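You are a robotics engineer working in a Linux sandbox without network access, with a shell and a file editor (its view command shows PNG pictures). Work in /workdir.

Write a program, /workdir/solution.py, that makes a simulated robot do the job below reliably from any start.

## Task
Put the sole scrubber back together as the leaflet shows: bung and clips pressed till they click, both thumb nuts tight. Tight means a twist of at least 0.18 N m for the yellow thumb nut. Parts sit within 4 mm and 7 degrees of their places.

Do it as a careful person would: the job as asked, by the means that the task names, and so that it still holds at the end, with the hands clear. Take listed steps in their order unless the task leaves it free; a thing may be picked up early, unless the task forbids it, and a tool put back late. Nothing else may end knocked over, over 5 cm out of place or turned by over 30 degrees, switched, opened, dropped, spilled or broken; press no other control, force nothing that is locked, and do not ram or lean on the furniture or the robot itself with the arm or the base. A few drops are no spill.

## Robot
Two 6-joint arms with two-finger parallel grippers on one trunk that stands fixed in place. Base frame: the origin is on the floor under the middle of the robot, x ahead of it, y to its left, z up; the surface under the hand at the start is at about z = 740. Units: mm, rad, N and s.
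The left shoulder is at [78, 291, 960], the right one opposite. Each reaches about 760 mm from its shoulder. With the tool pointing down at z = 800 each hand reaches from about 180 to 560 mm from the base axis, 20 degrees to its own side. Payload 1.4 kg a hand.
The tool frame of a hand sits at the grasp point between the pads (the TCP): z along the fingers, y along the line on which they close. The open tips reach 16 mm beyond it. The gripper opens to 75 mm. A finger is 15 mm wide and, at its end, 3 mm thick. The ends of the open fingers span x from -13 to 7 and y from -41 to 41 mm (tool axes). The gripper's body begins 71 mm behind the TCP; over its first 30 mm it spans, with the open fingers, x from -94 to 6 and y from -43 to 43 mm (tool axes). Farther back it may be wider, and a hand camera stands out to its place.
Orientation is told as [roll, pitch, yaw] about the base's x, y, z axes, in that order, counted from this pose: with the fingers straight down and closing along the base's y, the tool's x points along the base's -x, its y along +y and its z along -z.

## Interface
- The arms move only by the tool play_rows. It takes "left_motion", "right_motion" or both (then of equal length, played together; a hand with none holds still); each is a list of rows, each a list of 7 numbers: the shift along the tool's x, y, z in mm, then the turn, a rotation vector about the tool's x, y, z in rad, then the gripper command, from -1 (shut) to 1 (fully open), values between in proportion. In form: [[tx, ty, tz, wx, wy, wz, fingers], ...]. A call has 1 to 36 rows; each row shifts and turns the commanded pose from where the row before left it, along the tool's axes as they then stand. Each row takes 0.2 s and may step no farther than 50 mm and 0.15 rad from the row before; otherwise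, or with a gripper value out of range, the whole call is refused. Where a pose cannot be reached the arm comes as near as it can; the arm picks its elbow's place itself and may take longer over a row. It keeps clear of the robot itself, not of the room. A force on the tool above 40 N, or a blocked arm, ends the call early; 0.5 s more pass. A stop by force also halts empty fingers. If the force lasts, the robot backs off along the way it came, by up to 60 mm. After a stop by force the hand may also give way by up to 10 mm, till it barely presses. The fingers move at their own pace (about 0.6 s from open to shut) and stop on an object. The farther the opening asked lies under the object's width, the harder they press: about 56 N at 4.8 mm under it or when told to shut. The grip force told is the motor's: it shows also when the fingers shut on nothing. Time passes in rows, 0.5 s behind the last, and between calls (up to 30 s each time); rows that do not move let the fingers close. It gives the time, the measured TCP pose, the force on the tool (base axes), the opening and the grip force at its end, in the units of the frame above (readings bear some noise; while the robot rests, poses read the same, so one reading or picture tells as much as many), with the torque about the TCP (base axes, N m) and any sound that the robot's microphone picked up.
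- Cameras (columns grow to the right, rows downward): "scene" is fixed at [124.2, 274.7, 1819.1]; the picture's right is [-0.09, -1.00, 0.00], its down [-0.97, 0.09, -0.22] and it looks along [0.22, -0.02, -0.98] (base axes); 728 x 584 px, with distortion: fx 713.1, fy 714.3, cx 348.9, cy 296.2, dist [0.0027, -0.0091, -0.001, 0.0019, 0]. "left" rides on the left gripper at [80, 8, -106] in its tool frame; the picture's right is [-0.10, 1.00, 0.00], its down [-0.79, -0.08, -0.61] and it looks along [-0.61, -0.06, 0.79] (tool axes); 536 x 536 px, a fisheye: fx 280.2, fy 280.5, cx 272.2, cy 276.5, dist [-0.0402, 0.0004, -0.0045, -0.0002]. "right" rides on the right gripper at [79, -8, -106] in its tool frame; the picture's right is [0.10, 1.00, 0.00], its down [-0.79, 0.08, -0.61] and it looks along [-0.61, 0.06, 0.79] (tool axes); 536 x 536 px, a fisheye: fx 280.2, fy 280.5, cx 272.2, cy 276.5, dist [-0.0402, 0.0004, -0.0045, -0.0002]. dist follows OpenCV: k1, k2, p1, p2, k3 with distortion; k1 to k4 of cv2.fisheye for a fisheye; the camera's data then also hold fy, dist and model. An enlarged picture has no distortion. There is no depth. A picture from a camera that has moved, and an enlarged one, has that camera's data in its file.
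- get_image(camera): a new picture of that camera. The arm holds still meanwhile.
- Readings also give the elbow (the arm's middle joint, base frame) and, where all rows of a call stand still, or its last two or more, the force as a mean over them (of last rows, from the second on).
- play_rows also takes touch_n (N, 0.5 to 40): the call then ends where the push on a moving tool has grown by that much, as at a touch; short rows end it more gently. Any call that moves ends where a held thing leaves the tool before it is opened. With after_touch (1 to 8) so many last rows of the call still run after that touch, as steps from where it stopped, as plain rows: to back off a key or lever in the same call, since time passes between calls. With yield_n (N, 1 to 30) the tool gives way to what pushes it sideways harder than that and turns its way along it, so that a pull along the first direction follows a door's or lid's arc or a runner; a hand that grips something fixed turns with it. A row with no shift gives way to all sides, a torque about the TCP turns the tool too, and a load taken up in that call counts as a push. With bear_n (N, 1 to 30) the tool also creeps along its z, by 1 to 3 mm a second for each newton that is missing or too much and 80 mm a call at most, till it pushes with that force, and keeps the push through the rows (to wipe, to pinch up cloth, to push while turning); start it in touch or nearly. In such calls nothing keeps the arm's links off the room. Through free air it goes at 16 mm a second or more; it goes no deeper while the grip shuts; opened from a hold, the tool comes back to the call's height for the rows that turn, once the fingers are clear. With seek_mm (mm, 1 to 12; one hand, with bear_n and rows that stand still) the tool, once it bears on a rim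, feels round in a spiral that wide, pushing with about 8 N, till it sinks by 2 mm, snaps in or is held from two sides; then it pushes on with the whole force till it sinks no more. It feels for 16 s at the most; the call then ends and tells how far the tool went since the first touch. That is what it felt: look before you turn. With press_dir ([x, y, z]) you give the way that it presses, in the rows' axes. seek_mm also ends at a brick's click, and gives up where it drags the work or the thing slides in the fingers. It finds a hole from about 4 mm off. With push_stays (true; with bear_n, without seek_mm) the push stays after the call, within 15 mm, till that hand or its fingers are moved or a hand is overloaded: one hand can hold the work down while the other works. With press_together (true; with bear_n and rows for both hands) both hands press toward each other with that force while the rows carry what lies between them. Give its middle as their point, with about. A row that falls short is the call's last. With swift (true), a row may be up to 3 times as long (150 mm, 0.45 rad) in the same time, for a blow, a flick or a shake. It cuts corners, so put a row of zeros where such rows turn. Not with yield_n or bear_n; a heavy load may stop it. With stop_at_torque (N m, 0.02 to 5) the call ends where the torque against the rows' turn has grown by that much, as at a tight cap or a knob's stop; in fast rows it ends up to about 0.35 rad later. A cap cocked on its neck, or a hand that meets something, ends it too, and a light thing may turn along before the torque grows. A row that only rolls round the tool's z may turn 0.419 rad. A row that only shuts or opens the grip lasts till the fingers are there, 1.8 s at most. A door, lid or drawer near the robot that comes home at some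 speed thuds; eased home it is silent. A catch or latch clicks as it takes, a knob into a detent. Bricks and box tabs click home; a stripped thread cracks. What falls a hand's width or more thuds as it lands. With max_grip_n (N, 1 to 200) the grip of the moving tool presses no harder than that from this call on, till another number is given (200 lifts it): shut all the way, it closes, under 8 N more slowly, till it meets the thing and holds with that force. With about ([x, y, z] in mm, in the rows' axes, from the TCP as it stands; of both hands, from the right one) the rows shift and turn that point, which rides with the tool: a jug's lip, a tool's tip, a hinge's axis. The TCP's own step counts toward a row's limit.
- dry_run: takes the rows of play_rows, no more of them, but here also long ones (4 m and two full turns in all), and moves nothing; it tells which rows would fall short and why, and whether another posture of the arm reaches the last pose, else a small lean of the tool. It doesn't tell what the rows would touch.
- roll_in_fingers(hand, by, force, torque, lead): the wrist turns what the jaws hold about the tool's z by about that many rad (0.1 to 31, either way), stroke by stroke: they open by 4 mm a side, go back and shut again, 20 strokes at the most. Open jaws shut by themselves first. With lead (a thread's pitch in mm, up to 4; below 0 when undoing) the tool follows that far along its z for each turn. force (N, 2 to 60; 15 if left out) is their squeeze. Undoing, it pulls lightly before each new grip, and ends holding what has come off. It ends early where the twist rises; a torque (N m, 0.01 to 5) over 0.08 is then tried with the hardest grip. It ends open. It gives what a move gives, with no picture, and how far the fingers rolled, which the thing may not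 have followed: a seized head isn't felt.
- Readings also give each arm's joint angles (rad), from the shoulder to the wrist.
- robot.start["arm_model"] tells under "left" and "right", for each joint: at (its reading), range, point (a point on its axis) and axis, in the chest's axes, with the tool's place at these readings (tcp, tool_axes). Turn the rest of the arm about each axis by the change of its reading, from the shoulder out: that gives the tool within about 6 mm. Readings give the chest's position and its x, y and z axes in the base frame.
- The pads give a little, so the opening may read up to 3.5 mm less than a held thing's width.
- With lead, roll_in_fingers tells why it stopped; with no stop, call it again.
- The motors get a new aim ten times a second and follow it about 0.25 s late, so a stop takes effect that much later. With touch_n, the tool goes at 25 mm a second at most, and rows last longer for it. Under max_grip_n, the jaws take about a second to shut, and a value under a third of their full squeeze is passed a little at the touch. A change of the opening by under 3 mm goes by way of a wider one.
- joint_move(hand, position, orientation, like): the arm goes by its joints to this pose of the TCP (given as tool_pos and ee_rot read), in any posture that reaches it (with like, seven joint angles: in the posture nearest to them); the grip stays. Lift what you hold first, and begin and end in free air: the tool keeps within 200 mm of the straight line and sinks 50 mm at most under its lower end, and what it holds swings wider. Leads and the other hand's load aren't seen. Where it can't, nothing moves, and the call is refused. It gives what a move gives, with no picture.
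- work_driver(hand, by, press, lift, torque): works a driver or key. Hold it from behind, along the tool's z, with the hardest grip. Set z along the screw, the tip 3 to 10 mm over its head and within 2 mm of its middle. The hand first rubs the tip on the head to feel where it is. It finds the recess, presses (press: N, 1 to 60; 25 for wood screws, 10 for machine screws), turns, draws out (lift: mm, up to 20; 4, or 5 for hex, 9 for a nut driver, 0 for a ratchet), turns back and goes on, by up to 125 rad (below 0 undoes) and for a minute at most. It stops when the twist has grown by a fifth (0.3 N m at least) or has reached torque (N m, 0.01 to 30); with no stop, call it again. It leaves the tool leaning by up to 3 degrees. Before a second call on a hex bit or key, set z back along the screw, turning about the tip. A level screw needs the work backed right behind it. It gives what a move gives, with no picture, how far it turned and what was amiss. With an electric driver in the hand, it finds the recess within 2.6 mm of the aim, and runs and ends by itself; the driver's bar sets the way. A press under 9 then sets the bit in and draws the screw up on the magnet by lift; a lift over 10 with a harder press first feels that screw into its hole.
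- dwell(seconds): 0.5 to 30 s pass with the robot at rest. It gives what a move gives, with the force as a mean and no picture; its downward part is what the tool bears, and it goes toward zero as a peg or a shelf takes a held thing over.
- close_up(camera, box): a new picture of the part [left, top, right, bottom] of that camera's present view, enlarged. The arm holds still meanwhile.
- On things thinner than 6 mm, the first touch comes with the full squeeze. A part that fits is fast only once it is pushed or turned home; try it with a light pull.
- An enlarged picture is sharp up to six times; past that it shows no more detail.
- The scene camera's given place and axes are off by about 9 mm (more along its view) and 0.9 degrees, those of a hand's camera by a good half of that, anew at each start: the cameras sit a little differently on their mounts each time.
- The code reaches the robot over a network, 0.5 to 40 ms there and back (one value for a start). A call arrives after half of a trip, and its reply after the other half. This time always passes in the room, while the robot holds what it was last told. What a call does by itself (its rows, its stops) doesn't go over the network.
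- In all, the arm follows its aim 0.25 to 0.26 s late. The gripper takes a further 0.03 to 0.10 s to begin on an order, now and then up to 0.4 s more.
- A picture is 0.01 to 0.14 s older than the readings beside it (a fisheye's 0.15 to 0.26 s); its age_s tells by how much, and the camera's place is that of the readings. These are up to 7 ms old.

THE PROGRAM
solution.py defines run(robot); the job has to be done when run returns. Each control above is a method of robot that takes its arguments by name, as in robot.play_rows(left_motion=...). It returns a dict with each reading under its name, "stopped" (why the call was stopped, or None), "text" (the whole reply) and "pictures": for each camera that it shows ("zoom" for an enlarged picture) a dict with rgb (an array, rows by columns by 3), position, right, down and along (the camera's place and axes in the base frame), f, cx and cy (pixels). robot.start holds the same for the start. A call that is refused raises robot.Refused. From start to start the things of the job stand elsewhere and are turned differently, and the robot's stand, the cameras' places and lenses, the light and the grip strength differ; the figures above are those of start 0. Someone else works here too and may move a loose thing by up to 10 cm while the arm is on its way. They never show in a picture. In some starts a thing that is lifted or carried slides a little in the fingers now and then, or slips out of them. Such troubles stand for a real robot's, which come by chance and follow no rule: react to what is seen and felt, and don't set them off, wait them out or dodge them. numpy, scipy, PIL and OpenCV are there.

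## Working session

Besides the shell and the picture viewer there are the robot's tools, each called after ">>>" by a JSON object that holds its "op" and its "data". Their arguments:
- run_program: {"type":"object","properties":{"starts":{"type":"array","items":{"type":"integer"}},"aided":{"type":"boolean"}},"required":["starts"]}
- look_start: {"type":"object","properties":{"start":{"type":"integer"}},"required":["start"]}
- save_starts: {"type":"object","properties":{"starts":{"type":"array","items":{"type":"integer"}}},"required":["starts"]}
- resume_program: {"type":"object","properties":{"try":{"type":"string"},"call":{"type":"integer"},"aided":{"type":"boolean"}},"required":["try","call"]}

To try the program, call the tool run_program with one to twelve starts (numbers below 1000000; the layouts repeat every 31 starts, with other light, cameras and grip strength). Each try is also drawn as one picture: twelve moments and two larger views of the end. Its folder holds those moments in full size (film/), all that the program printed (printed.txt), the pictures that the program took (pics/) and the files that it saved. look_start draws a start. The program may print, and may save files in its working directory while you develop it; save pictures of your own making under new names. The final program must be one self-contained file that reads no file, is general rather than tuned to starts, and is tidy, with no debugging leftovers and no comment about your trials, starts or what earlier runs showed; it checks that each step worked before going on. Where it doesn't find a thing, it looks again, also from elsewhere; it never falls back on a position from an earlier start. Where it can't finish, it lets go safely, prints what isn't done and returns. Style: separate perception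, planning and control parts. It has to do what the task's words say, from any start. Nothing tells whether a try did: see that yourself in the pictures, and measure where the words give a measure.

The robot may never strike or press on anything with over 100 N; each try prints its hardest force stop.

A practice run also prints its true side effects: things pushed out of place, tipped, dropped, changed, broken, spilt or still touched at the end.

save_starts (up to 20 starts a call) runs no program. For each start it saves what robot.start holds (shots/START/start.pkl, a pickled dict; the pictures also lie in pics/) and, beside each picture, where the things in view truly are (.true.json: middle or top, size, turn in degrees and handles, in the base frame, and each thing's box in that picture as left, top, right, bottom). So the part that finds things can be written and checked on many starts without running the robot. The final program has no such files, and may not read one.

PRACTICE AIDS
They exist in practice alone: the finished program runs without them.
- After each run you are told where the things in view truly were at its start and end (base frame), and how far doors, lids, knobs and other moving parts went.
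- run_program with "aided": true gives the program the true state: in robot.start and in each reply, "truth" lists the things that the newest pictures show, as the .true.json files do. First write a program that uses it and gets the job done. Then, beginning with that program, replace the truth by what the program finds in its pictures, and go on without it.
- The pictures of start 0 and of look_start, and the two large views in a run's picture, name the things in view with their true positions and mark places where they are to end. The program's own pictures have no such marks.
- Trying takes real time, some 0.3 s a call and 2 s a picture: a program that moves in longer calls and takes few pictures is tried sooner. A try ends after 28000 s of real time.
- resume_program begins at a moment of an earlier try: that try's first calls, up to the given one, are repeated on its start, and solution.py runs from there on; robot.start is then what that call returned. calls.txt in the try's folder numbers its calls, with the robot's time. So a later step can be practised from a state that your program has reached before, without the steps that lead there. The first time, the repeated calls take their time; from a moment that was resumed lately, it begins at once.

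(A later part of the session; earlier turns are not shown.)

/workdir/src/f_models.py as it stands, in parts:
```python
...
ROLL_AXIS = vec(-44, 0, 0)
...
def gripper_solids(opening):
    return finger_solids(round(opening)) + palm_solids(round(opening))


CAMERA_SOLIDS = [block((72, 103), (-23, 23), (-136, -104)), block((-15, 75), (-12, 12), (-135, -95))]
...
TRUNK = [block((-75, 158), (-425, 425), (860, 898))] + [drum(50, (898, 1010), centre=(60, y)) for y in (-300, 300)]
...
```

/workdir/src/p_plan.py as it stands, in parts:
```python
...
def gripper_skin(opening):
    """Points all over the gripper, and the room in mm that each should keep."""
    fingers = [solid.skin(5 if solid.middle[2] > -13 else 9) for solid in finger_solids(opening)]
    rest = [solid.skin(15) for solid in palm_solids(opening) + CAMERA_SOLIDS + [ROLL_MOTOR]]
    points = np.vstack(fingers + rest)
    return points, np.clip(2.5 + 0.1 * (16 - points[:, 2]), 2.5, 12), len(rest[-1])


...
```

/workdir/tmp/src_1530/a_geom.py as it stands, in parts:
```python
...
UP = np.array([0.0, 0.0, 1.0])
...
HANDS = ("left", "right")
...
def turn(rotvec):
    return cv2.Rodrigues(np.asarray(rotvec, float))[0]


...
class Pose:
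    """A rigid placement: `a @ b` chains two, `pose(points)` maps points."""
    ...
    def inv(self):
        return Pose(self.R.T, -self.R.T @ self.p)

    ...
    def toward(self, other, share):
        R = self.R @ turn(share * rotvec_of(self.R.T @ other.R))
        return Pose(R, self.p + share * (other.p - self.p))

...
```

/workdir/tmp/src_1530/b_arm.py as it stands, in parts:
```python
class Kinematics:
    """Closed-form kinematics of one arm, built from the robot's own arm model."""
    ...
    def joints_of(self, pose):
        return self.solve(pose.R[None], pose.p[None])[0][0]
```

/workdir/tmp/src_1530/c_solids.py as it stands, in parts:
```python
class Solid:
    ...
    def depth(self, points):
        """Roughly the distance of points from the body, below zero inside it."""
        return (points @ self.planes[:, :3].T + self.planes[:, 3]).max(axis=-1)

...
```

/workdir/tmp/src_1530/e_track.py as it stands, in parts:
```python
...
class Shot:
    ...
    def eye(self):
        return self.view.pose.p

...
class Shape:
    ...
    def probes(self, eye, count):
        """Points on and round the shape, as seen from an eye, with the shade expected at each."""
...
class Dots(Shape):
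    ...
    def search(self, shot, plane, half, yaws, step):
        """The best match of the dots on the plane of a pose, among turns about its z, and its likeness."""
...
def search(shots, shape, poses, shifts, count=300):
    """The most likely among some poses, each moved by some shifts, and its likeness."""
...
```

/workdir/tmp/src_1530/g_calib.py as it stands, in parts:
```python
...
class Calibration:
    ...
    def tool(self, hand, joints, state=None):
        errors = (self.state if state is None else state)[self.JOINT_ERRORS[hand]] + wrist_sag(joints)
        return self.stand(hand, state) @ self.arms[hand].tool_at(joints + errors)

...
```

```bash
cd /workdir && cat dev.py; python3 - <<'E'
import pickle,collections,re
P=pickle.load(open('runs/018_start1/probes.pkl','rb'))
print(len(P))
for p in P[:6]:
    print(p[0],p[1],len(p[2]),p[2][0][1],p[2][-1][1]); print(p[3][:700]); print()
E
```

```text
import sys,json,glob,pickle,os
sys.path.insert(0,'/workdir/src')
for f in sorted(glob.glob('/workdir/src/[a-x]_*.py')): exec(compile(open(f).read(),f,'exec'))
exec(compile(open('/workdir/src/z_main.py').read(),'/workdir/src/z_main.py','exec'))
np.set_printoptions(precision=2,suppress=True,linewidth=170)
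def loadpic(f):
    d=json.load(open(f[:-4]+'.json')); d['rgb']=cv2.imread(f)[:,:,::-1]; return d
def loadview(f): return View(loadpic(f))
def loadstart(s): return pickle.load(open(f'/workdir/shots/{s}/start.pkl','rb'))
def truth(s):
    seen={}
    for f in glob.glob(f'/workdir/shots/{s%31}/pics/*.true.json'):
        for t in json.load(open(f))['things']: seen[(t['name'],tuple(t['centre']))]=t
    return list(seen.values())
def montage(ims,cols,out,size=None):
    if size: ims=[cv2.resize(i,None,fx=size/max(i.shape[:2]),fy=size/max(i.shape[:2]),interpolation=cv2.INTER_AREA) for i in ims]
    H=max(i.shape[0] for i in ims);W=max(i.shape[1] for i in ims)
    rows=(len(ims)+cols-1)//cols
    M=np.zeros((rows*H,cols*W,3),np.uint8)
    for k,im in enumerate(ims): M[k//cols*H:k//cols*H+im.shape[0],k%cols*W:k%cols*W+im.shape[1]]=im
    cv2.imwrite(out,M[:,:,::-1])
exec(compile(open('/workdir/exp/harness.py').read(),'/workdir/exp/harness.py','exec'))
class Replay:
    """Serves a try's recorded replies in order."""
    class Refused(Exception): pass
    def __init__(s,run,calls=0):
        D=pickle.load(open(f'/workdir/runs/{run}/log.pkl','rb')); s.start=D['start']; s.log={c:(n,kw,r) for c,n,kw,r in D['log']}; s.calls=calls; DEV['robot']=s
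    def reply(s,c):
        r=s.log[c][2]; return {**r,'pictures':{k:{**p,'rgb':cv2.imdecode(p['rgb'],1)} for k,p in r['pictures'].items()}}
    def __getattr__(s,name):
        def call(**kw):
            s.calls+=1; assert s.log[s.calls][0]==name,(s.calls,name,s.log[s.calls][0]); return s.reply(s.calls)
        return call
700
left 26 35 [297.18218966 731.22102608 755.        ] [160.94572998 579.38023099 755.        ]
every row is in reach

right 26 35 [ 384.28104869 -241.27751684  800.        ] [ 180.28104869 -241.27751684  800.        ]
right hand would fall short: row 14, 15, 16, 17, 18, 19, 20, 21, 22, 23, 24, 25, 26, 27, 28, 29, 30, 31, 32, 33, 34, 35 (row 14: the arm would meet the robot's body; short by 7.0 mm and 0.0 rad; no clear posture reaches the last pose from here)

left 75 35 [400.93257549 394.32775143 770.        ] [196.93257549 394.32775143 770.        ]
every row is in reach

right 50 35 [ 401.59403306 -223.17624015  770.        ] [ 197.59403306 -223.17624015  770.        ]
right hand would fall short: row 30, 31, 32, 33, 34, 35 (row 30: the arm would meet the robot's body; short by 4.0 mm and 0.0 rad; no clear posture reaches the last pose from here)

left 75 35 [313.41381794 597.43720762 870.        ] [140.80779582 488.70284725 870.        ]
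every row is in reach

right 75 35 [ 310.81900668 -569.9728272   920.        ] [ 131.83376286 -472.09390968  920.        ]
every row is in reach
```

```bash
cd /workdir && cat > t58.py <<'E'
from dev import *
import collections
P=pickle.load(open('runs/018_start1/probes.pkl','rb'))
start=pickle.load(open('runs/018_start1/log.pkl','rb'))['start']
K={h:Kinematics(start,h) for h in HANDS}
print(K['left'].foot,K['left'].points, np.degrees(K['left'].limits))
print(collections.Counter(re.sub(r'[\d.]+','#',re.sub(r'row [\d, ]+ \(','(',p[3])) for p in P).most_common())
def pts(hand,tool,opening):
    skin,wanted,motor=gripper_skin(round(opening))
    q=K[hand].joints_of(tool)
    points=skin.copy()
    un=Rotation.from_rotvec(q[5]*UP*K['left'].roll_sense).as_matrix()
    points[-motor:]=(points[-motor:]-ROLL_AXIS)@un+ROLL_AXIS
    return tool(points),points,q
rows=[]
for hand,op,tools,text in P:
    tools=[Pose(*t) for t in tools]
    m=re.search(r'\(row (\d+): (.*?);',text)
    if m and int(m[1])>1:
        i=int(m[1])-1
        W,L,q=pts(hand,tools[i],op)
        d=np.array([s.depth(W) for s in TRUNK])
        k,j=np.unravel_index(d.argmin(),d.shape)
        rows.append((d.min(),hand,i,tools[i].p,k,W[j],L[j],np.degrees(q),m[2]))
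rows.sort(key=lambda r:r[0])
print(len(rows))
for r in rows[::6]: print('%.0f'%r[0],r[1],r[2],r[3].round(),r[4],r[5].round(),r[6].round(),r[7].round())
E
python3 t58.py
```

```text
[ 60.16 300.09 919.  ] [[  60.16  300.09  919.  ]
 [  80.16  299.98  959.9 ]
 [  99.76  299.88 1223.2 ]
 [ 349.06  298.43 1261.6 ]
 [ 389.26  298.22 1187.9 ]
 [ 350.06  298.43 1152.3 ]] [[-148.  173.]
 [ -88.  118.]
 [   2.  175.]
 [ -88.   88.]
 [   2.  178.]
 [-118.  118.]]
[('every row is in reach', 230), ("right hand would fall short: (row #: the arm would meet the robot's body; short by # mm and # rad; no clear posture reaches the last pose from here)", 186), ("left hand would fall short: (row #: the arm would meet the robot's body; short by # mm and # rad; no clear posture reaches the last pose from here)", 148), ("right hand would fall short: (row #: the arm would meet the robot's body; short by # mm and # rad; no clear posture reaches the last pose from here; it does with the tool turned by [#, #, #] rad about the base axes)", 21), ("left hand would fall short: (row #: the arm would meet the robot's body; short by # mm and # rad; no clear posture reaches the last pose from here; it does with the tool turned by [-#, #, #] rad about the base axes)", 19), ("left hand would fall short: (row #: the arm would meet the robot's body; short by # mm and # rad; no clear posture reaches the last pose from here; it does with the tool turned by [-#, #, -#] rad about the base axes)", 19), ("left hand would fall short: (row #: the arm would meet the robot's body; short by # mm and # rad; no clear posture reaches the last pose from here; it does with the tool turned by [#, #, #] rad about the base axes)", 15), ("right hand would fall short: (row #: the arm would meet the robot's body; short by # mm and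 # rad; no clear posture reaches the last pose from here; it does with the tool turned by [-#, #, #] rad about the base axes)", 15), ("right hand would fall short: (row #: the arm would meet the robot's body; short by # mm and # rad; no clear posture reaches the last pose from here; it does with the tool turned by [-#, #, -#] rad about the base axes)", 11), ("right hand would fall short: (row #: the arm would meet the robot's body; short by # mm and # rad; no clear posture reaches the last pose from here; it does with the tool turned by [#, #, -#] rad about the base axes)", 10), ("left hand would fall short: (row #: the arm would meet the robot's body; short by # mm and # rad; no clear posture reaches the last pose from here; it does with the tool turned by [#, #, -#] rad about the base axes)", 8), ("left hand would fall short: (row #: the arm would meet the robot's body; short by # mm and # rad; no clear posture reaches the last pose from here; it does with the tool turned by [-#, -#, -#] rad about the base axes)", 5), ("right hand would fall short: (row #: the arm would meet the robot's body; short by # mm and # rad; no clear posture reaches the last pose from here; it does with the tool turned by [-#, -#, #] rad about the base axes)", 4), ('left hand would fall short: (row #: the arm would meet the other arm; short by # mm and # rad; no clear posture reaches the last pose from here)', 3), ('left hand would fall short: (row #: the arm would meet the other arm; short by # mm and # rad; another posture of the arm reaches the last pose)', 2), ("right hand would fall short: (row #: the arm would meet the robot's body; short by # mm and # rad; no clear posture reaches the last pose from here; it does with the tool turned by [-#, -#, -#] rad about the base axes)", 1), ('left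 hand would fall short: (row #: the arm would meet the other arm; short by # mm and # rad; no clear posture reaches the last pose from here; it does with the tool turned by [-#, #, -#] rad about the base axes)', 1), ("left hand would fall short: (row #: the arm would meet the robot's body; short by # mm and # rad; no clear posture reaches the last pose from here; it does with the tool turned by [-#, -#, #] rad about the base axes)", 1), ("left hand would fall short: (row #: the arm would meet the robot's body; short by # mm and # rad; another posture of the arm reaches the last pose)", 1)]
464
-23 left 24 [227. 260. 870.] 2 [ 84. 311. 929.] [  86.  -23. -136.] [  5. -49. 162.  32.  76. -19.]
-19 right 28 [194. -31. 770.] 0 [118. -97. 879.] [  96.  -23. -111.] [ 59.  30. 118.  31.  91.  31.]
-19 right 21 [ 204. -380.  800.] 0 [  99. -400.  879.] [  72.   13. -111.] [-34. -15. 162.  20.  74. -49.]
-19 right 26 [213. -17. 770.] 0 [137.  49. 879.] [ 103.  -23. -104.] [ 53.  26. 127.  26.  87. 107.]
-18 left 32 [161.  26. 755.] 0 [101.  40. 878.] [  75.   12. -115.] [ 59.  33. 121.  30.  84.  58.]
-18 right 22 [ 205. -391.  755.] 0 [ 139. -341.  878.] [ 103.  -23. -104.] [-39.  25. 138.  28.  87.  14.]
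-17 right 26 [ 231. -423.  870.] 0 [  66. -377.  881.] [ 103.   23. -136.] [-56. -39. 165.  16.  56. -36.]
-17 left 20 [215.  74. 830.] 0 [141.  70. 879.] [  9. -66. -58.] [ 55.  -0. 142.  14.  87.  -6.]
-16 right 26 [ 222. -323.  800.] 0 [ 129. -235.  876.] [  96.  -23. -111.] [ -6. -14. 160.  21. 103.  47.]
-16 right 33 [ 184. -177.  770.] 0 [ 139. -166.  882.] [ 75. -12. -95.] [ 22.  19. 145.  27.  78.  49.]
-15 right 22 [197. -57. 755.] 0 [138. -23. 883.] [  72.   -8. -125.] [ 50.  25. 134.  22.  88.  87.]
-15 right 21 [245. -48. 755.] 0 [142.  89. 883.] [ -48.   39. -205.] [ 71.  61.  84.  66. 115. -35.]
-14 left 24 [247. 212. 755.] 0 [134. 231. 884.] [ 103.  -23. -136.] [ 25.  18. 144.  15.  90.   4.]
-13 left 22 [219. 410. 830.] 0 [143. 395. 873.] [  9.  66. -58.] [-23. -24. 161.  19. 114.  43.]
-13 left 22 [249. -32. 755.] 0 [ 145. -102.  874.] [ 103.   23. -136.] [ 58.  40. 105.  38.  98. 102.]
-12 right 31 [202. 120. 830.] 0 [146. 111. 885.] [-53.  50. -31.] [ 65.  34.  96.  33.  61. -58.]
-12 left 25 [201.  31. 870.] 0 [128. -57. 886.] [-98. -42. -45.] [ 72.  31.  96.  67.  99. -35.]
-11 left 27 [192. 379. 870.] 2 [ 58. 339. 935.] [  86.  -23. -125.] [-41. -46. 159.  40.  74. -30.]
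-10 left 29 [195.  66. 870.] 0 [146.  60. 888.] [  3. -49. -22.] [ 59. -10. 141.  21.  85.  -9.]
-10 right 24 [ 188. -164.  755.] 0 [ 140. -182.  888.] [  96.   18. -104.] [ 44.  38. 123.  43.  88.   4.]
-9 right 26 [ 198. -111.  870.] 0 [ 149. -143.  889.] [  3.  52. -32.] [ 32. -21. 155.  19.  46. -55.]
-8 left 22 [267. -32. 755.] 0 [150. -72. 874.] [ 103.   23. -136.] [ 55.  41. 101.  37.  99.  85.]
-8 left 29 [219. 352. 770.] 0 [146. 417. 886.] [  82.  -23. -125.] [-10.   3. 157.  18.  85. -65.]
-7 left 11 [291. 410. 870.] 0 [148. 319. 867.] [ 100.   18. -136.] [-16. -32. 169.  -9. 108.  14.]
-6 right 25 [182.  81. 830.] 0 [152.  36. 875.] [  9. -54. -45.] [66. 34. 95. 51. 90. 91.]
-6 left 22 [ 240. -112.  770.] 0 [152. -97. 867.] [-98. -66. -58.] [ 62.  48.  86.  41.  63. -79.]
-5 right 17 [ 239. -278.  755.] 0 [ 139. -303.  893.] [ -35. -101. -135.] [ 16.   7. 160.   9. 114.  78.]
-5 right 17 [ 250. -544.  830.] 0 [ 153. -411.  872.] [ 100.   18. -136.] [-53.  -1. 151.  -9.  86.  -4.]
-4 left 22 [202. 427. 870.] 0 [153. 396. 894.] [  7.  52. -32.] [-28. -22. 148.  43. 119.  68.]
-3 right 17 [224. -65. 800.] 0 [155.   9. 876.] [-98.  66. -45.] [ 53.  12. 137.  16.  77. -37.]
-3 right 29 [ 208. -156.  870.] 1 [  83. -259.  929.] [ 103.   23. -136.] [ 43. -33. 156.  24.  88.  -4.]
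-2 right 29 [ 228. -223.  770.] 0 [ 126. -208.  896.] [   2.  -90. -135.] [ 30.   6. 153.  24. 110. 100.]
-2 right 33 [175.  29. 870.] 0 [156.  48. 889.] [  7.  24. -22.] [ 71.  19. 107.  45. 102.  52.]
-2 left 21 [256. 401. 870.] 0 [156. 273. 872.] [  86.   23. -136.] [ -0. -34. 167.   9. 137.  43.]
-1 left 28 [207. -31. 830.] 0 [157.  -8. 882.] [-27. -54. -45.] [ 57.  14. 131.   5.  61. -40.]
-1 right 30 [199.  54. 830.] 0 [157.  19. 876.] [  9. -54. -45.] [ 56.  25. 114.  36.  76. 110.]
-0 right 5 [316.  91. 830.] 0 [158.  97. 867.] [  86.  -23. -136.] [ 67.  42.  86.  40. 133.  73.]
0 right 14 [ 294. -133.  800.] 0 [ 158. -138.  890.] [  -1.  -92. -135.] [ 55.  22. 130.  34. 138.  98.]
1 left 27 [193. 417. 870.] 0 [159. 396. 860.] [  7. -38.  16.] [-11.  10. 133.  58. 112. -44.]
1 left 30 [217. 425. 770.] 0 [159. 425. 884.] [ -23.  -21. -124.] [-56.   5. 160.   6.  55. -74.]
1 left 28 [183. 429. 755.] 0 [159. 425. 889.] [  86.  -18. -104.] [-12.  35. 140.  28. 115. -47.]
2 right 28 [ 187. -220.  870.] 1 [ 109. -282.  980.] [ 103.  -23. -104.] [ 30.  -8. 139.  53.  90.   5.]
2 right 13 [ 306. -241.  800.] 0 [ 159. -203.  858.] [  86.  -23. -136.] [ 24.  -1. 156.  -2. 116.  41.]
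2 right 10 [ 275. -148.  755.] 0 [ 155. -187.  858.] [  86.   23. -136.] [ 36.  17. 145.  -0.  92.   6.]
3 left 28 [215. 363. 830.] 0 [161. 365. 876.] [  9.  54. -45.] [-43.   3. 142.  43.  81.  46.]
3 left 17 [ 224. -158.  755.] 0 [ 161. -184.  868.] [-98. -66. -58.] [ 67.  42. 120. -33.  79.  -9.]
4 right 28 [ 219. -270.  830.] 1 [ 114. -301.  970.] [ -55.  101. -135.] [ -15.  -11.  154.   44.   52. -101.]
4 left 13 [282.  65. 800.] 0 [162.  32. 861.] [-97. -47. -86.] [ 61.  27. 119.  36. 104. -81.]
5 left 34 [137. 218. 920.] 0 [135. 205. 903.] [  7. -13.  16.] [ 49. -42. 144.  68. 103.  50.]
5 right 24 [ 180. -318.  920.] 0 [ 143. -318.  903.] [ 7. 38. 16.] [ -1. -35. 141.  73.  81. -83.]
6 left 13 [317. 148. 830.] 0 [163. 138. 854.] [  72.  -23. -136.] [ 44.  -2. 161. -25. 120.  26.]
6 right 21 [263.  87. 770.] 0 [164. 111. 863.] [-97.  47. -86.] [ 66.  50.  82.  47.  86. -73.]
6 right 33 [ 193. -451.  870.] 0 [ 164. -388.  902.] [-23.  47. -56.] [ -8.  -5. 151.  41. 125. -78.]
7 right 24 [ 239. -454.  800.] 0 [  97. -428.  905.] [ -54.  -97. -139.] [-68.  15. 144.  25.  66.  79.]
7 right 26 [ 178. -318.  920.] 0 [ 165. -323.  905.] [ -8. -13.  14.] [-41. -20. 139.  71.  79.  46.]
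7 left 11 [ 292. -102.  770.] 0 [164. -68. 853.] [  72.  -23. -136.] [ 63.  42.  99.  15. 108.  35.]
8 left 27 [200. 105. 870.] 0 [165. 142. 906.] [  9. -42. -45.] [ 47. -11. 140.  34.  68. -53.]
9 left 34 [182. 305. 920.] 0 [167. 300. 906.] [ -6. -13.  16.] [   2.  -34.  141.   77.   79. -106.]
9 right 27 [ 202. -182.  830.] 0 [ 167. -229.  871.] [  9. -54. -45.] [ -0.  19. 142.  43.  58.  51.]
10 right 25 [182. -70. 770.] 0 [168. -82. 905.] [  86.  -18. -104.] [ 32.  37. 130.  28.  55.  65.]
11 left 22 [226. 201. 755.] 0 [169.  71. 853.] [ 103.   23. -136.] [ 33.  12. 151.  23. 107. 110.]
11 right 12 [ 295. -213.  770.] 0 [ 167. -251.  849.] [  72.   23. -136.] [ 19.   6. 160. -18.  86.  -6.]
12 left 32 [196. 129. 770.] 0 [169. 118. 910.] [  96.   18. -104.] [ 17.  27. 147.  15.  58.  73.]
12 right 23 [ 222. -310.  800.] 1 [ 121. -288.  943.] [ -51. -101. -135.] [ 10.  -5. 155.  36. 117. 103.]
13 left 34 [120. 493. 800.] 0 [142. 438. 905.] [-98. -54. -45.] [-102.   14.  145.   39.   40. -114.]
13 right 15 [ 287. -340.  755.] 0 [ 168. -378.  847.] [  72.   23. -136.] [-15.  11. 156.  -6.  73. -41.]
14 left 18 [225. -92. 800.] 0 [172. -41. 865.] [  9. -47. -86.] [ 65.  27. 119.  -1.  79. -16.]
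14 left 17 [233. 498. 770.] 0 [170. 389. 912.] [ -23.   21. -187.] [-38.  14. 170. -48. 113.  22.]
15 right 30 [ 161. -576.  800.] 0 [ 109. -438.  845.] [  72.    8. -136.] [-71.   4. 162. -30.  87.  -4.]
16 left 31 [217. 252. 770.] 0 [173. 213. 844.] [  9. -47. -82.] [ 45.  32. 135.  38. 109. -34.]
17 right 10 [ 302. -332.  755.] 0 [ 174. -331.  843.] [  72.  -23. -136.] [ -7.  11. 158. -17.  92.   3.]
18 right 18 [251.  23. 755.] 0 [176. -49. 914.] [ -23.   21. -187.] [ 60.  28. 139. -27.  93.   4.]
19 left 17 [ 231. -194.  755.] 0 [177. -96. 908.] [ -23.  -21. -187.] [ 71.  47. 102. -12.  90.  -1.]
20 right 28 [232.  51. 770.] 0 [178.  54. 845.] [-48.  54. -58.] [ 60.  27. 140. -30.  77. -13.]
21 right 28 [227.  78. 755.] 0 [179. -51. 859.] [ 103.   23. -136.] [ 66.  42. 101.  23.  87. -13.]
24 right 7 [ 286. -138.  755.] 0 [ 182. -185.  922.] [ -23.   21. -200.] [ 36.  17. 164. -42.  91.   1.]
27 right 24 [ 218. -555.  770.] 0 [ 141. -447.  833.] [  56.    7. -135.] [-61.  15. 159. -36.  84.  -7.]
54 right 29 [154.  27. 980.] 0 [ 54.  77. 952.] [-98. -42. -45.] [ 98.  19.  97.  73. 129. -74.]
```

```bash
cd /workdir && cat > t59.py <<'E'
from dev import *
from scipy.optimize import least_squares
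P=pickle.load(open('runs/018_start1/probes.pkl','rb'))
start=pickle.load(open('runs/018_start1/log.pkl','rb'))['start']
K={h:Kinematics(start,h) for h in HANDS}
def links(k,q):
    R,p=np.eye(3),np.zeros(3); out=[]
    for point,axis,angle in zip(k.points,k.axes,q-k.at):
        step=turn(axis*angle); R,p=R@step,p+R@(point-step@point); out.append(Pose(R,p))
    return out
data=[]
for hand,op,tools,text in P:
    if 'other arm' in text: continue
    tools=[Pose(*t) for t in tools]; k=K[hand]
    m=re.search(r'\(row (\d+): (.*?); short by ([\d.]+) mm and ([\d.]+)',text)
    if m and int(m[1])==1: continue
    if m:
        i=int(m[1])-1; tool=tools[i-1].toward(tools[i],0.5); lab=1
    else: tool=tools[-1]; lab=0
    q=k.joints_of(tool); L=links(k,q)
    data.append(dict(hand=hand,op=op,tool=tool,lab=lab,q=q,elbow=L[1](k.points[2]),wrist=L[2](k.points[3]),p4=L[3](k.points[4]),cross=L[3](k.cross),L=L,short=m and float(m[3])))
pickle.dump([{**d,'tool':(d['tool'].R,d['tool'].p),'L':[(l.R,l.p) for l in d['L']]} for d in data],open('tmp/selfcol.pkl','wb'))
print(k.tool.inv()(k.points[3:]),k.tool.inv()(k.cross))
def boxd(p,lo=(-75,-425,860),hi=(158,425,898)):
    d=np.maximum(np.subtract(lo,p),p-np.array(hi)); return np.linalg.norm(np.maximum(d,0),axis=-1)+np.minimum(d.max(axis=-1),0)
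rows=[]
for d in data:
    if not d['lab']: continue
    t=d['tool']; 
    sk=np.vstack([s.skin(10) for s in gripper_solids(d['op'])]); g=boxd(t(sk))
    cam=boxd(t(np.vstack([s.skin(10) for s in CAMERA_SOLIDS]))).min()
    rows.append((g.min(),cam,boxd(d['wrist']),boxd(d['p4']),boxd(d['cross']),sk[g.argmin()],t(sk[g.argmin()]),np.degrees(d['q']),d['short']))
rows.sort(key=lambda r:r[0])
for r in rows[::7]: print('grip %.0f cam %.0f wrist %.0f p4 %.0f cross %.0f'%r[:5],r[5].round(),r[6].round(),r[7].round(),r[8])
E
python3 t59.py
```

```text
[[ -43.87    0.51 -240.22]
 [ -82.64    8.4  -166.28]
 [ -44.05    0.03 -130.92]] [ -44.06    0.03 -166.28]
grip -19 cam 20 wrist 36 p4 30 cross 13 [ -23.   21. -182.] [139. -50. 879.] [ 66.  33. 149. -53. 115.  19.] 7.0
grip -16 cam 61 wrist 197 p4 125 cross 123 [-44. -46. -22.] [ 132. -365.  882.] [-55. -21. 151.  54.  77.  75.] 4.0
grip -14 cam -14 wrist 172 p4 136 cross 112 [  9. -66. -58.] [144.  70. 879.] [ 54.   0. 142.  14.  87.  -7.] 5.0
grip -12 cam 60 wrist 183 p4 123 cross 113 [-65. -42. -45.] [146.  42. 886.] [ 62.  16. 120.  42.  80. -86.] 6.0
grip -11 cam 58 wrist 158 p4 128 cross 101 [-98. -66. -45.] [147.  86. 874.] [ 39.   1. 148.  21.  74. -58.] 5.0
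grip -9 cam 3 wrist 180 p4 131 cross 111 [  9.  66. -58.] [ 149. -343.  883.] [-34. -17. 154.  35.  76. -59.] 3.0
grip -7 cam 40 wrist 217 p4 153 cross 144 [  7.  49. -24.] [147.  72. 891.] [ 72.  17. 109.  43. 104.  52.] 6.0
grip -6 cam 46 wrist 186 p4 146 cross 121 [-28. -66. -45.] [148. 419. 882.] [-70.  -7. 147.  35.  71. -73.] 5.0
grip -6 cam 74 wrist 215 p4 157 cross 143 [-44. -46. -22.] [ 150. -326.  892.] [-16. -26. 150.  56.  90.  87.] 5.0
grip -4 cam 74 wrist 216 p4 166 cross 146 [  3.  49. -24.] [153. 232. 894.] [  9. -20. 148.  53.  85.  82.] 7.0
grip -2 cam 55 wrist 160 p4 139 cross 112 [-47. -54. -45.] [156. -23. 895.] [ 57.  14. 131.   6.  61. -41.] 4.0
grip -1 cam 54 wrist 184 p4 137 cross 116 [-97. -47. -56.] [ 153. -424.  896.] [-25. -14. 152.  40.  96.  77.] 6.0
grip -0 cam 50 wrist 155 p4 125 cross 101 [-98.  66. -45.] [158.   9. 876.] [ 53.  12. 136.  16.  77. -38.] 3.0
grip 1 cam 53 wrist 165 p4 128 cross 101 [  9. -54. -45.] [ 159. -274.  874.] [-18.   7. 148.  42.  67.  52.] 7.0
grip 2 cam 16 wrist 167 p4 133 cross 112 [  9. -66. -58.] [157. 130. 858.] [ 44.  22. 128.  44.  92.  -9.] 6.0
grip 2 cam 42 wrist 180 p4 144 cross 125 [  9. -54. -45.] [160.  19. 876.] [ 56.  25. 114.  36.  76. 110.] 6.0
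grip 3 cam 81 wrist 217 p4 173 cross 150 [  7. -49. -24.] [161. 352. 895.] [  0.  -4. 141.  54. 107. -54.] 6.0
grip 4 cam 85 wrist 229 p4 188 cross 164 [  7. -38.  16.] [162. 396. 860.] [-11.  10. 132.  58. 112. -44.] 5.0
grip 5 cam 95 wrist 267 p4 202 cross 194 [  7. -28.  16.] [ 127. -373.  903.] [-40. -38. 142.  67. 102.  53.] 4.0
grip 5 cam 68 wrist 222 p4 172 cross 153 [  7.  37. -24.] [ 163. -322.  894.] [-16. -14. 144.  54.  92. -25.] 7.0
grip 5 cam 74 wrist 229 p4 182 cross 162 [  7. -28.  16.] [ 162. -239.  857.] [ 18.   2. 135.  59.  82.  28.] 7.0
grip 6 cam 53 wrist 174 p4 127 cross 105 [  9.  54. -45.] [164. 365. 876.] [-42.   4. 142.  43.  81.  47.] 7.0
grip 7 cam 10 wrist 147 p4 131 cross 102 [  9. -54. -58.] [165. -41. 868.] [ 63.  18. 128.  -6.  81. -11.] 3.0
grip 8 cam 83 wrist 107 p4 121 cross 100 [-98.  54. -45.] [164. 100. 855.] [ 57.  36. 121.  -8.  56. -44.] 7.0
grip 9 cam 73 wrist 129 p4 124 cross 96 [-98. -54. -45.] [167.   6. 860.] [ 47.  19. 140.   3.  64. -53.] 4.0
grip 9 cam -16 wrist 123 p4 94 cross 64 [  5.  44. -86.] [ 161. -362.  851.] [-31.  -1. 160.  12.  76. -59.] 9.0
grip 10 cam -19 wrist 138 p4 111 cross 90 [  9. -47. -86.] [168.  40. 856.] [ 54.  27. 125.  31.  88.  27.] 4.0
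grip 11 cam 69 wrist 225 p4 175 cross 157 [  7.  40. -32.] [ 168. -186.  902.] [ 30.  -8. 138.  53.  90.   5.] 6.0
grip 11 cam 41 wrist 253 p4 186 cross 180 [  7. -28.  16.] [ 168. -258.  903.] [ 62. -43. 147.  68. 127.  77.] 8.0
grip 12 cam 85 wrist 157 p4 126 cross 99 [-93. -65. -58.] [159. 189. 848.] [ 33.   4. 148.  28.  96. -89.] 5.0
grip 13 cam 81 wrist 154 p4 123 cross 95 [-84. -65. -58.] [ 161. -415.  848.] [-36.   5. 147.  28.  83.  84.] 8.0
grip 13 cam -19 wrist 132 p4 106 cross 89 [  9. -47. -86.] [171.   2. 856.] [ 62.  43. 100.  43.  78.  65.] 7.0
grip 14 cam 57 wrist 159 p4 116 cross 92 [-51. -54. -55.] [ 171. -404.  856.] [-43.  12. 140.  45.  70.  48.] 8.0
grip 15 cam 78 wrist 150 p4 132 cross 97 [-98.  54. -58.] [169. 349. 850.] [  3.   6. 153.  26. 103. 111.] 5.0
grip 16 cam -14 wrist 138 p4 127 cross 90 [  9. -47. -86.] [173. 323. 855.] [ -6.   3. 157.  17.  85. -57.] 4.0
grip 17 cam 106 wrist 236 p4 164 cross 163 [-6. 16. 16.] [ 174. -326.  903.] [ 32. -24. 144.  70. 109. -61.] 5.0
grip 18 cam 4 wrist 126 p4 99 cross 79 [  9. -47. -86.] [172. -46. 848.] [ 65.  36. 109.  17.  88.  -7.] 6.0
grip 19 cam 68 wrist 132 p4 121 cross 84 [-98.  54. -58.] [ 173. -228.  848.] [  -5.   10.  156.   20.   67. -103.] 5.0
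grip 20 cam 56 wrist 160 p4 137 cross 104 [  9. -54. -58.] [ 178. -411.  858.] [-55.  17. 136.  37.  77.  52.] 6.0
grip 21 cam 67 wrist 139 p4 92 cross 82 [-14.  65. -58.] [176. -10. 850.] [ 65.  45.  90.  60. 101. -35.] 5.0
grip 21 cam -19 wrist 120 p4 101 cross 81 [  9. -47. -86.] [168. -35. 841.] [ 60.  39. 111.  35.  81.  64.] 6.0
grip 22 cam -0 wrist 145 p4 143 cross 105 [  9. -47. -86.] [ 180. -226.  855.] [ 12.  17. 149.  21.  75.  64.] 3.0
grip 23 cam 32 wrist 102 p4 103 cross 71 [-98. -66. -58.] [180.  60. 853.] [ 38.  12. 157. -11.  72. -36.] 4.0
grip 23 cam 55 wrist 131 p4 139 cross 102 [  9.  47. -86.] [ 180. -426.  852.] [-21.  21. 149.  14. 115. -82.] 6.0
grip 24 cam 71 wrist 133 p4 113 cross 82 [-82. -47. -86.] [ 178. -434.  851.] [-33.  11. 150.  20.  87.  72.] 5.0
grip 25 cam -4 wrist 127 p4 102 cross 85 [  9.  47. -86.] [174.  20. 841.] [ 63.  43. 101.  38.  90.  -1.] 7.0
grip 25 cam 18 wrist 122 p4 95 cross 78 [  9.  47. -86.] [174.  10. 841.] [ 64.  41. 102.  35.  90. -13.] 6.0
grip 26 cam -16 wrist 141 p4 137 cross 101 [  9. -47. -86.] [ 176. -426.  841.] [-38.  26. 138.  28.  87.  15.] 5.0
grip 27 cam 22 wrist 120 p4 119 cross 82 [  9. -47. -86.] [ 177. -293.  840.] [-17.  19. 153.  16.  76.  59.] 7.0
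grip 29 cam 41 wrist 121 p4 95 cross 76 [  9.  47. -86.] [180. -48. 840.] [ 60.  34. 117.  27.  89. -27.] 3.0
grip 31 cam 4 wrist 167 p4 162 cross 126 [  9.  47. -86.] [ 187. -331.  849.] [ -5.  29. 140.  34. 109. -37.] 3.0
grip 34 cam -3 wrist 160 p4 160 cross 130 [  9.  47. -86.] [189. 142. 847.] [ 37.  36. 126.  36.  63.  54.] 7.0
grip 35 cam 41 wrist 74 p4 101 cross 71 [ -16.    8. -200.] [ 188. -199.  917.] [ 35.  18. 163. -41.  91.   1.] 7.0
grip 37 cam 29 wrist 95 p4 103 cross 69 [ -15.    1. -191.] [178. 155. 929.] [ 43.   9. 161. -33. 122.  30.] 7.0
grip 40 cam 1 wrist 159 p4 162 cross 126 [  9. -47. -86.] [186. 368. 832.] [-12.  35. 139.  28. 115. -46.] 4.0
grip 42 cam 81 wrist 111 p4 84 cross 71 [ -59.  -25. -165.] [ 199. -131.  903.] [ 69.  60.  70.  57. 100. -56.] 4.0
grip 44 cam 29 wrist 89 p4 113 cross 75 [ -16.    5. -182.] [ 163. -457.  928.] [-58.  10. 162. -42.  89.  -1.] 4.0
grip 49 cam 28 wrist 133 p4 97 cross 81 [ -16.   -5. -191.] [188. 106. 937.] [ 68.  45.  90.  35. 138.  77.] 6.0
grip 52 cam 26 wrist 138 p4 99 cross 80 [ -23.  -21. -174.] [197. -74. 933.] [ 54.  22. 130.  33. 138.  97.] 4.0
grip 56 cam 5 wrist 148 p4 143 cross 107 [  9.  47. -86.] [214. 273. 865.] [ 19.  -3. 156.   8. 120.  56.] 7.0
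grip 60 cam 17 wrist 106 p4 127 cross 90 [ -16.    5. -182.] [ 121. -468.  940.] [-71.   4. 161. -30.  87.  -3.] 5.0
grip 65 cam 10 wrist 145 p4 141 cross 111 [  9. -47. -86.] [ 217. -154.  833.] [ 39.  21. 138.  18. 110.  79.] 7.0
grip 71 cam -1 wrist 141 p4 152 cross 112 [  9.  28. -85.] [168. 491. 837.] [-58.  20. 139.  12.  94.  23.] 6.0
grip 75 cam 19 wrist 152 p4 125 cross 109 [  9.  47. -86.] [230. -57. 840.] [ 63.  50.  82.  51. 120.  96.] 5.0
grip 78 cam 56 wrist 280 p4 230 cross 213 [  7. -38.  16.] [ 199. -377.  965.] [ 24. -52. 143.  63. 141.  59.] 8.0
grip 86 cam -18 wrist 165 p4 152 cross 123 [  9.  47. -86.] [244. 146. 874.] [ 45.  13. 135.  14. 109.  45.] 4.0
grip 94 cam 10 wrist 154 p4 148 cross 125 [  9.  47. -86.] [248.  21. 833.] [ 56.  39. 105.  28. 109.  67.] 9.0
```

```bash
cd /workdir && cat t18.py pl.sh; cat t57.py; ls tmp/w/ck | head -40
```

```text
from viz import *
import time
B=pickle.load(open('/workdir/tmp/bases.pkl','rb'))
NAMES={'red drain bung':BUNG,'steel sieve':SIEVE,'blue roller brush':ROLLER,'orange axle clip':CLIP,'black side brush':BRUSH,'yellow thumb nut':NUT,'green soap bottle':BOTTLE}
def setup(s):
    """Calibration and world of a real survey; layout 17 comes from the truth."""
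    if s==17:
        d=loadstart(s); cal=Calibration(d); cal.state[[0,1,3]]=532,-75,math.radians(-135); S=cal.stand(); w=World(); w.leaflet=[([LEAFLET_BODY],upright(-270,118,TABLE))]
        for t in truth(s):
            if t['name'] in NAMES:
                k=NAMES[t['name']]; R=turn_z(math.radians(t['yaw']))
                w.loose.append(Thing(k,S@k.resting(R,*t['centre'][:2],t['foot_top_z'][0] if k is not ROLLER else t['centre'][2]-23),1))
        return cal,w
    cal,w=restore(f'/workdir/tmp/w/ck/{s:03d}_world.pkl')
    w.loose=[t for k in STEPS for t in w.candidates(k)[:len(k.seats)]]
    if s==13: t=w.candidates(CLIP)[1]; t.pose=CLIP.resting(turn_z(math.radians(-17+88))@ON_SIDE,*t.middle[:2],TABLE)
    return cal,w
def plan_one(cal,w,k,thing):
    line=''
    for hop in range(4):
        cost,pick,goal=Planner(cal,w,thing).choose(thing,w.free_seats(k)); w.loose.remove(thing)
        if not pick: return line+f'NONE{thing.pose.p[:2].round()}',None
        line+=pick.held.hand[0]+('~' if pick.askew else f'{math.degrees(pick.grasp.tilt):.0f}'+('' if pick.grasp.hold is k.holds[0] else '*'))+f' {cost:.1f}'
        if goal in k.seats: return line,goal
        line+='>'; thing=Thing(k,goal,1); w.loose.append(thing)
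    w.loose.remove(thing)
    return line+'LOOP',None
if __name__=='__main__':
  for s in map(int,sys.argv[1:]) if len(sys.argv)>1 else range(31):
    cal,w=setup(s); line=f'{s:2d} '; t0=time.time()
    for k in STEPS:
        for n in range(len(k.seats)):
            c=w.candidates(k)
            text,seat=plan_one(cal,w,k,c[0]) if c else ('--',None)
            seat=seat or w.free_seats(k)[0]; w.seated.append((k,seat))
            if k is NUT:
                cost,hand,tools=Planner(cal,w).best_stroke(seat.shifted(-UP*7))
                text+=f' S{hand[0]}{len(tools)} {cost-2.5:.1f}' if hand else ' NOSTROKE'
            line+=f'{k.name.split()[-1][:2]} {text}|'
    print(line,round(time.time()-t0),flush=True)
#!/bin/bash
L=${@:-$(seq 0 30)}; A=$(echo $L | tr ' ' '\n' | awk 'NR%2'); B=$(echo $L | tr ' ' '\n' | awk '!(NR%2)')
(python3 t18.py $A > tmp/a.txt 2>&1 & [ -n "$B" ] && python3 t18.py $B > tmp/b.txt 2>&1 || : > tmp/b.txt; wait); sort -n tmp/a.txt tmp/b.txt
from dev import *
np.set_printoptions(precision=2,suppress=True,linewidth=200)
run,a,b,st=sys.argv[1],*map(int,sys.argv[2:5])
d=pickle.load(open(f'runs/{run}/log.pkl','rb'))
hand='left'; K=Kinematics(d['start'],hand); cmd=read_pose(d['start'],hand); out=[]
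for n,name,kw,r in d['log']:
    if name=='play_rows' and hand+'_motion' in kw:
        for row in kw[hand+'_motion']: cmd=cmd@Pose(turn(row[3:6]),row[:3])
        m=read_pose(r,hand)
        if r['stopped']: cmd=m
        q=np.array(r[hand+'_joint angles'])[K.JOINTS]
        if a<=n<=b and (n-a)%st==0: print(n,len(kw[hand+'_motion']),np.degrees(K.joints_of(cmd)-K.joints_of(m)),np.degrees(q).round(),np.degrees(K.joints_of(m)-q),r[hand+'_opening'])
000_world.pkl
001_world.pkl
002_world.pkl
003_world.pkl
004_world.pkl
005_world.pkl
006_world.pkl
007_world.pkl
008_world.pkl
009_world.pkl
010_world.pkl
011_world.pkl
012_world.pkl
013_world.pkl
014_world.pkl
015_world.pkl
016_world.pkl
018_world.pkl
019_world.pkl
020_world.pkl
021_world.pkl
022_world.pkl
023_world.pkl
024_world.pkl
025_world.pkl
026_world.pkl
027_world.pkl
028_world.pkl
029_world.pkl
030_world.pkl
```

```bash
cd /workdir && cat > t60.py <<'E'
from dev import *
from scipy.optimize import least_squares
data=pickle.load(open('tmp/selfcol.pkl','rb'))
start=pickle.load(open('runs/018_start1/log.pkl','rb'))['start']
K={h:Kinematics(start,h) for h in HANDS}
N=len(data); lab=np.array([d['lab'] for d in data])
R=np.array([d['tool'][0] for d in data]); p=np.array([d['tool'][1] for d in data]); op=np.array([d['op'] for d in data])
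side=np.array([1 if d['hand']=='left' else -1 for d in data])
q5=np.array([d['q'][5] for d in data]); un=Rotation.from_rotvec(q5[:,None]*UP*K['left'].roll_sense).as_matrix()
def body(W,b):
    lo=np.array([-75,-b[1],b[2]]); hi=np.array([b[0],b[1],b[3]])
    d=np.maximum(lo-W,W-hi); box=np.linalg.norm(np.maximum(d,0),axis=-1)+np.minimum(d.max(axis=-1),0)
    foot=np.hypot(np.hypot(W[...,0]-b[4],np.abs(W[...,1])-300),np.maximum(np.maximum(W[...,2]-b[6],898-W[...,2]),0))-b[5]
    return np.minimum(box,foot)
# capsules: (a,b,r) in tool frame; y of fingers rides on the opening
def dists(x):
    b=x[:7]; S=x[7:].reshape(-1,4); out=[]
    for i,s in enumerate(S):
        kind=KINDS[i]
        for sg in ((1,-1) if kind in 'fs' else (1,)):
            c=np.tile(s[:3],(N,1))
            if kind=='f': c[:,1]=sg*(c[:,1]+op/2*FO)
            if kind=='s': c[:,1]*=sg
            if kind=='c': c[:,1]*=side
            if kind=='w': c=np.einsum('ni,nij->nj',c-ROLL_AXIS,un)+ROLL_AXIS
            out.append(body(np.einsum('nij,nj->ni',R,c)+p,b)-s[3])
    return np.array(out)
init=[('f',0,3,10,12),('f',-10,5,-15,20),('f',-15,8,-45,25),('f',-70,8,-50,25),('s',-10,30,-70,28),('s',-80,30,-70,28),('c',87,8,-120,25),('c',45,4,-115,20),('t',-44,0,-120,40),('t',-44,0,-180,45),('w',-110,0,-170,40),('t',-44,0,-240,40)]
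KINDS=[i[0] for i in init]
x0=np.array([150,420,860,895,60,45,1000]+[v for i in init for v in i[1:]],float)
for FO in (1,0):
    if FO==0: x0[8:24:4]+=30
    def res(x):
        d=dists(x).min(axis=0)
        return np.concatenate([np.where(lab,d,np.minimum(d,0)),(x-x0)/8])
    f=least_squares(res,x0,loss='soft_l1',f_scale=3); x=f.x
    D=dists(x); d=D.min(axis=0)
    print(FO,f.cost,x[:7]); print(x[7:].reshape(-1,4).round()); print(np.percentile(d[lab==1],[0,2,10,50,90,98,100]),np.sort(d[lab==0])[:5],np.bincount(D.argmin(axis=0)[lab==1]))
E
python3 t60.py
```

```text
1 2044.5903307378599 [157.28 430.2  797.31 860.04  61.87  55.73 968.03]
[[  -6.  -37.   41.   19.]
 [  -9.   -1.  -15.   23.]
 [   2.   15.    3.    8.]
 [ -53.   -5.  -46.   28.]
 [  -5.   47.  -53.   22.]
 [ -78.   43.  -62.   27.]
 [  87.    9. -122.   18.]
 [  55.    5. -124.   11.]
 [ -45.   -1. -120.   38.]
 [ -41.   -3. -180.   33.]
 [-107.   -1. -173.  -15.]
 [ -44.   -0. -240.   40.]]
[-14.53  -7.45  -3.7    0.05   3.84   6.52  74.22] [-4.25 -3.68 -3.59 -1.62 -1.58] [ 16  14   7   3  26  27   1   2  73  97  28  36 123   5   0   5   1]
0 1767.3809562427157 [151.   424.08 794.82 855.31  61.37  49.54 966.93]
[[   2.   27.   51.   15.]
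 [ -10.   35.  -15.   20.]
 [  -3.   36.   -3.   24.]
 [ -41.   30.  -55.   43.]
 [  -4.   49.  -53.   27.]
 [ -83.   48.  -60.   27.]
 [  88.    9. -121.   24.]
 [  51.    4. -119.   17.]
 [ -43.    0. -120.   40.]
 [ -41.   -5. -197.   47.]
 [-131.   -7. -150.  -19.]
 [ -44.   -0. -240.   40.]]
[-13.56  -5.79  -3.39   0.02   3.45   5.46  80.2 ] [-2.5  -2.04 -1.35 -0.71 -0.68] [  9  13   0   0  41  37   7  13  69  90  26  27 124   3   0   4   1]
```

```bash
cd /workdir && cat > t61.py <<'E'
from dev import *
from scipy.optimize import least_squares
data=pickle.load(open('tmp/selfcol.pkl','rb'))
start=pickle.load(open('runs/018_start1/log.pkl','rb'))['start']
K={h:Kinematics(start,h) for h in HANDS}
lab=np.array([d['lab'] for d in data])
Ws=[];Ls=[]
for d in data:
    skin,wanted,motor=gripper_skin(round(d['op'])); pts=skin.copy()
    un=Rotation.from_rotvec(d['q'][5]*UP*K['left'].roll_sense).as_matrix()
    pts[-motor:]=(pts[-motor:]-ROLL_AXIS)@un+ROLL_AXIS
    W=Pose(*d['tool'])(pts); keep=np.argsort(W[:,0])[:1400]; Ws.append(W[keep]); Ls.append(pts[keep])
Ws=np.array(Ws,np.float32); Ls=np.array(Ls); print(Ws.shape)
def body(W,b):
    lo=np.array([-75,-b[1],b[2]]); hi=np.array([b[0],b[1],b[3]])
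    d=np.maximum(lo-W,W-hi); box=d.max(axis=-1)
    foot=np.maximum(np.hypot(W[...,0]-b[4],np.abs(W[...,1])-300)-b[5],np.maximum(W[...,2]-b[6],b[2]-W[...,2]))
    return np.minimum(box,foot)
def res(b):
    d=body(Ws,b).min(axis=1); return np.where(lab,d,np.minimum(d,0))
f=least_squares(res,[160,430,790,865,60,60,980],loss='soft_l1',f_scale=3); b=f.x; print(b,f.cost)
D=body(Ws,b); d=D.min(axis=1)
print(np.percentile(d[lab==1],[0,2,10,50,90,95,98,100]),np.sort(d[lab==0])[:10])
for i in np.argsort(-d*lab)[:25]:
    j=D[i].argmin(); print(round(d[i]),Ws[i,j].round(),Ls[i,j].round(),np.degrees(data[i]['q']).round(),data[i]['op'],data[i]['tool'][1].round(),data[i]['wrist'].round())
E
python3 t61.py
```

```text
Traceback (most recent call last):
  File "/workdir/t61.py", line 13, in <module>
    Ws=np.array(Ws,np.float32); Ls=np.array(Ls); print(Ws.shape)
ValueError: setting an array element with a sequence. The requested array has an inhomogeneous shape after 1 dimensions. The detected shape was (694,) + inhomogeneous part.
```

View /workdir/start0/pics/000_scene.png

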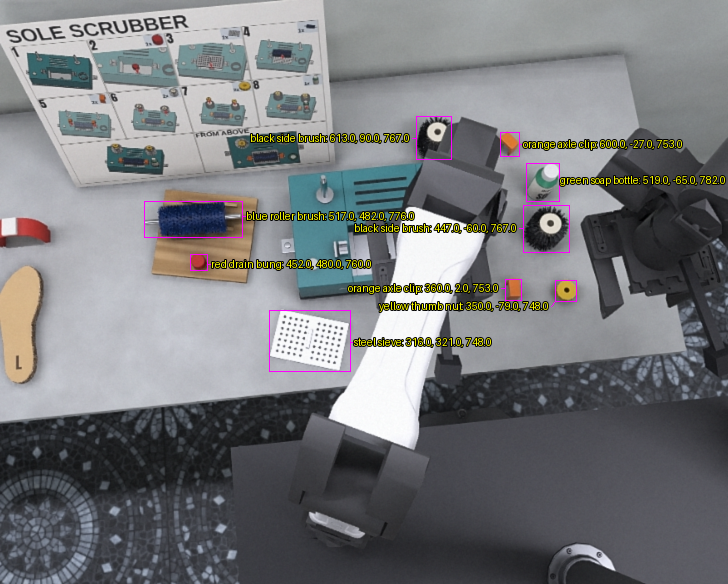

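```bash
cd /workdir && sed -i 's/keep=np.argsort(W\[:,0\])\[:1400\]/keep=np.argsort(W[:,0])[:900]/' t61.py && python3 t61.py
```

```text
(694, 900, 3)
[166.32 432.08 815.46 854.87  78.94  41.71 997.11] 6785.804732543844
[-27.61 -17.98 -10.48   0.32  10.13  13.23  15.56 108.38] [-8.41 -7.77 -7.09 -5.54 -5.16 -3.38 -2.82 -2.77 -2.21 -2.06]
108 [131.  44. 963.] [ 7. 38. 16.] [ 89.  11.  95.  84. 129. 107.] 75 [135.   7. 980.] [  64.  -24. 1208.]
97 [ 50.  -7. 952.] [-98.  42. -45.] [ 97.  19.  98.  73. 129. -75.] 26 [157.  27. 980.] [  16.   49. 1152.]
19 [ 140. -293.  994.] [ -7.  47. -82.] [ 32. -24. 144.  70. 109. -61.] 26 [ 190. -324.  920.] [ 191. -217. 1132.]
19 [ 134. -325.  976.] [  9. -47. -56.] [-40. -19. 139.  71.  79.  47.] 26 [ 181. -318.  920.] [ 194. -413. 1142.]
18 [185. 106. 872.] [ -3. -18.   0.] [ 47. -10. 140.  35.  68. -54.] 26 [203. 105. 870.] [ 197.  155. 1109.]
17 [182. -65. 872.] [  2. -42. -45.] [ 42.  17. 130.  32.  67.  94.] 26 [204. -27. 830.] [ 269. -110. 1040.]
16 [182.  16. 871.] [  7. -19.  -7.] [ 58.  -2. 138.  10.  72. -24.] 26 [201.   7. 870.] [ 177.  111. 1089.]
16 [  68.  283. 1013.] [ 103.  -23. -104.] [ 20. -48. 136.  60.  87.  -5.] 50 [206. 240. 980.] [ 123.  277. 1207.]
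16 [182.  67. 866.] [-12.  13.   9.] [ 67.  23. 102.  41.  75. -46.] 26 [200.  59. 870.] [ 200.   28. 1113.]
16 [182. -49. 870.] [-40. -28. -32.] [ 65.  25. 109.  36.  82. -35.] 26 [215. -24. 830.] [ 208.  -16. 1075.]
15 [181. -17. 870.] [-23.  18.  -3.] [ 69.  23. 103.  58.  94. -40.] 26 [206. -33. 870.] [ 187.   34. 1103.]
15 [ 129. -447.  866.] [  2. -42. -45.] [-96.  19. 140.  40.  55.  59.] 26 [ 168. -478.  830.] [  35. -547. 1002.]
15 [181. 401. 817.] [  7. -13.  16.] [-13.   5. 142.  43. 102. -51.] 26 [198. 404. 830.] [ 279.  352. 1051.]
15 [ 167. -447.  864.] [-49.  47. -82.] [-68.  10. 149.  17.  68. -79.] 26 [ 162. -496.  770.] [ 138. -496. 1014.]
15 [181. -25. 868.] [-12.  13.   9.] [ 56.   3. 129.  33.  66. -54.] 26 [199. -34. 870.] [ 204.  -89. 1108.]
15 [156. 444. 870.] [  7. -18.   0.] [-53.  -7. 137.  48.  88. -36.] 26 [157. 463. 870.] [ 189.  471. 1112.]
14 [181. 258. 856.] [ 7. 13. 16.] [ -4.  -8. 142.  56.  82.  42.] 26 [197. 257. 870.] [ 262.  315. 1096.]
14 [ 134. -308. 1010.] [  7. -28. -32.] [-11. -37. 128.  83.  98.  56.] 26 [ 165. -308.  980.] [ 164. -321. 1225.]
14 [ 180. -437.  865.] [-55. -28. -32.] [-39.  -7. 147.  38.  93.  59.] 26 [ 216. -389.  830.] [ 209. -421. 1072.]
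14 [180. -48. 840.] [  9.  47. -86.] [ 60.  34. 117.  27.  89. -27.] 26 [228. -38. 755.] [228.  -5. 997.]
14 [ 93. 246. 959.] [  72.   23. -125.] [ 32. -50. 153.  46. 124.  42.] 75 [231. 273. 920.] [ 119.  264. 1133.]
14 [ 120.  298. 1011.] [ 75.  12. -95.] [  2. -22. 135.  63.  90.   6.] 26 [201. 292. 920.] [ 231.  294. 1162.]
14 [169. 195. 802.] [  72.   23. -136.] [ 33.  15. 164. -34. 128.  42.] 75 [317. 227. 770.] [189. 215. 971.]
13 [180.  15. 867.] [-23. -18.  -3.] [ 72.  31.  96.  67.  99. -35.] 26 [204.  31. 870.] [ 182.  -68. 1090.]
13 [ 180. -436.  855.] [-33. -47. -86.] [-51.  14. 145.  21.  88.  84.] 26 [ 238. -444.  770.] [ 204. -479. 1009.]
```

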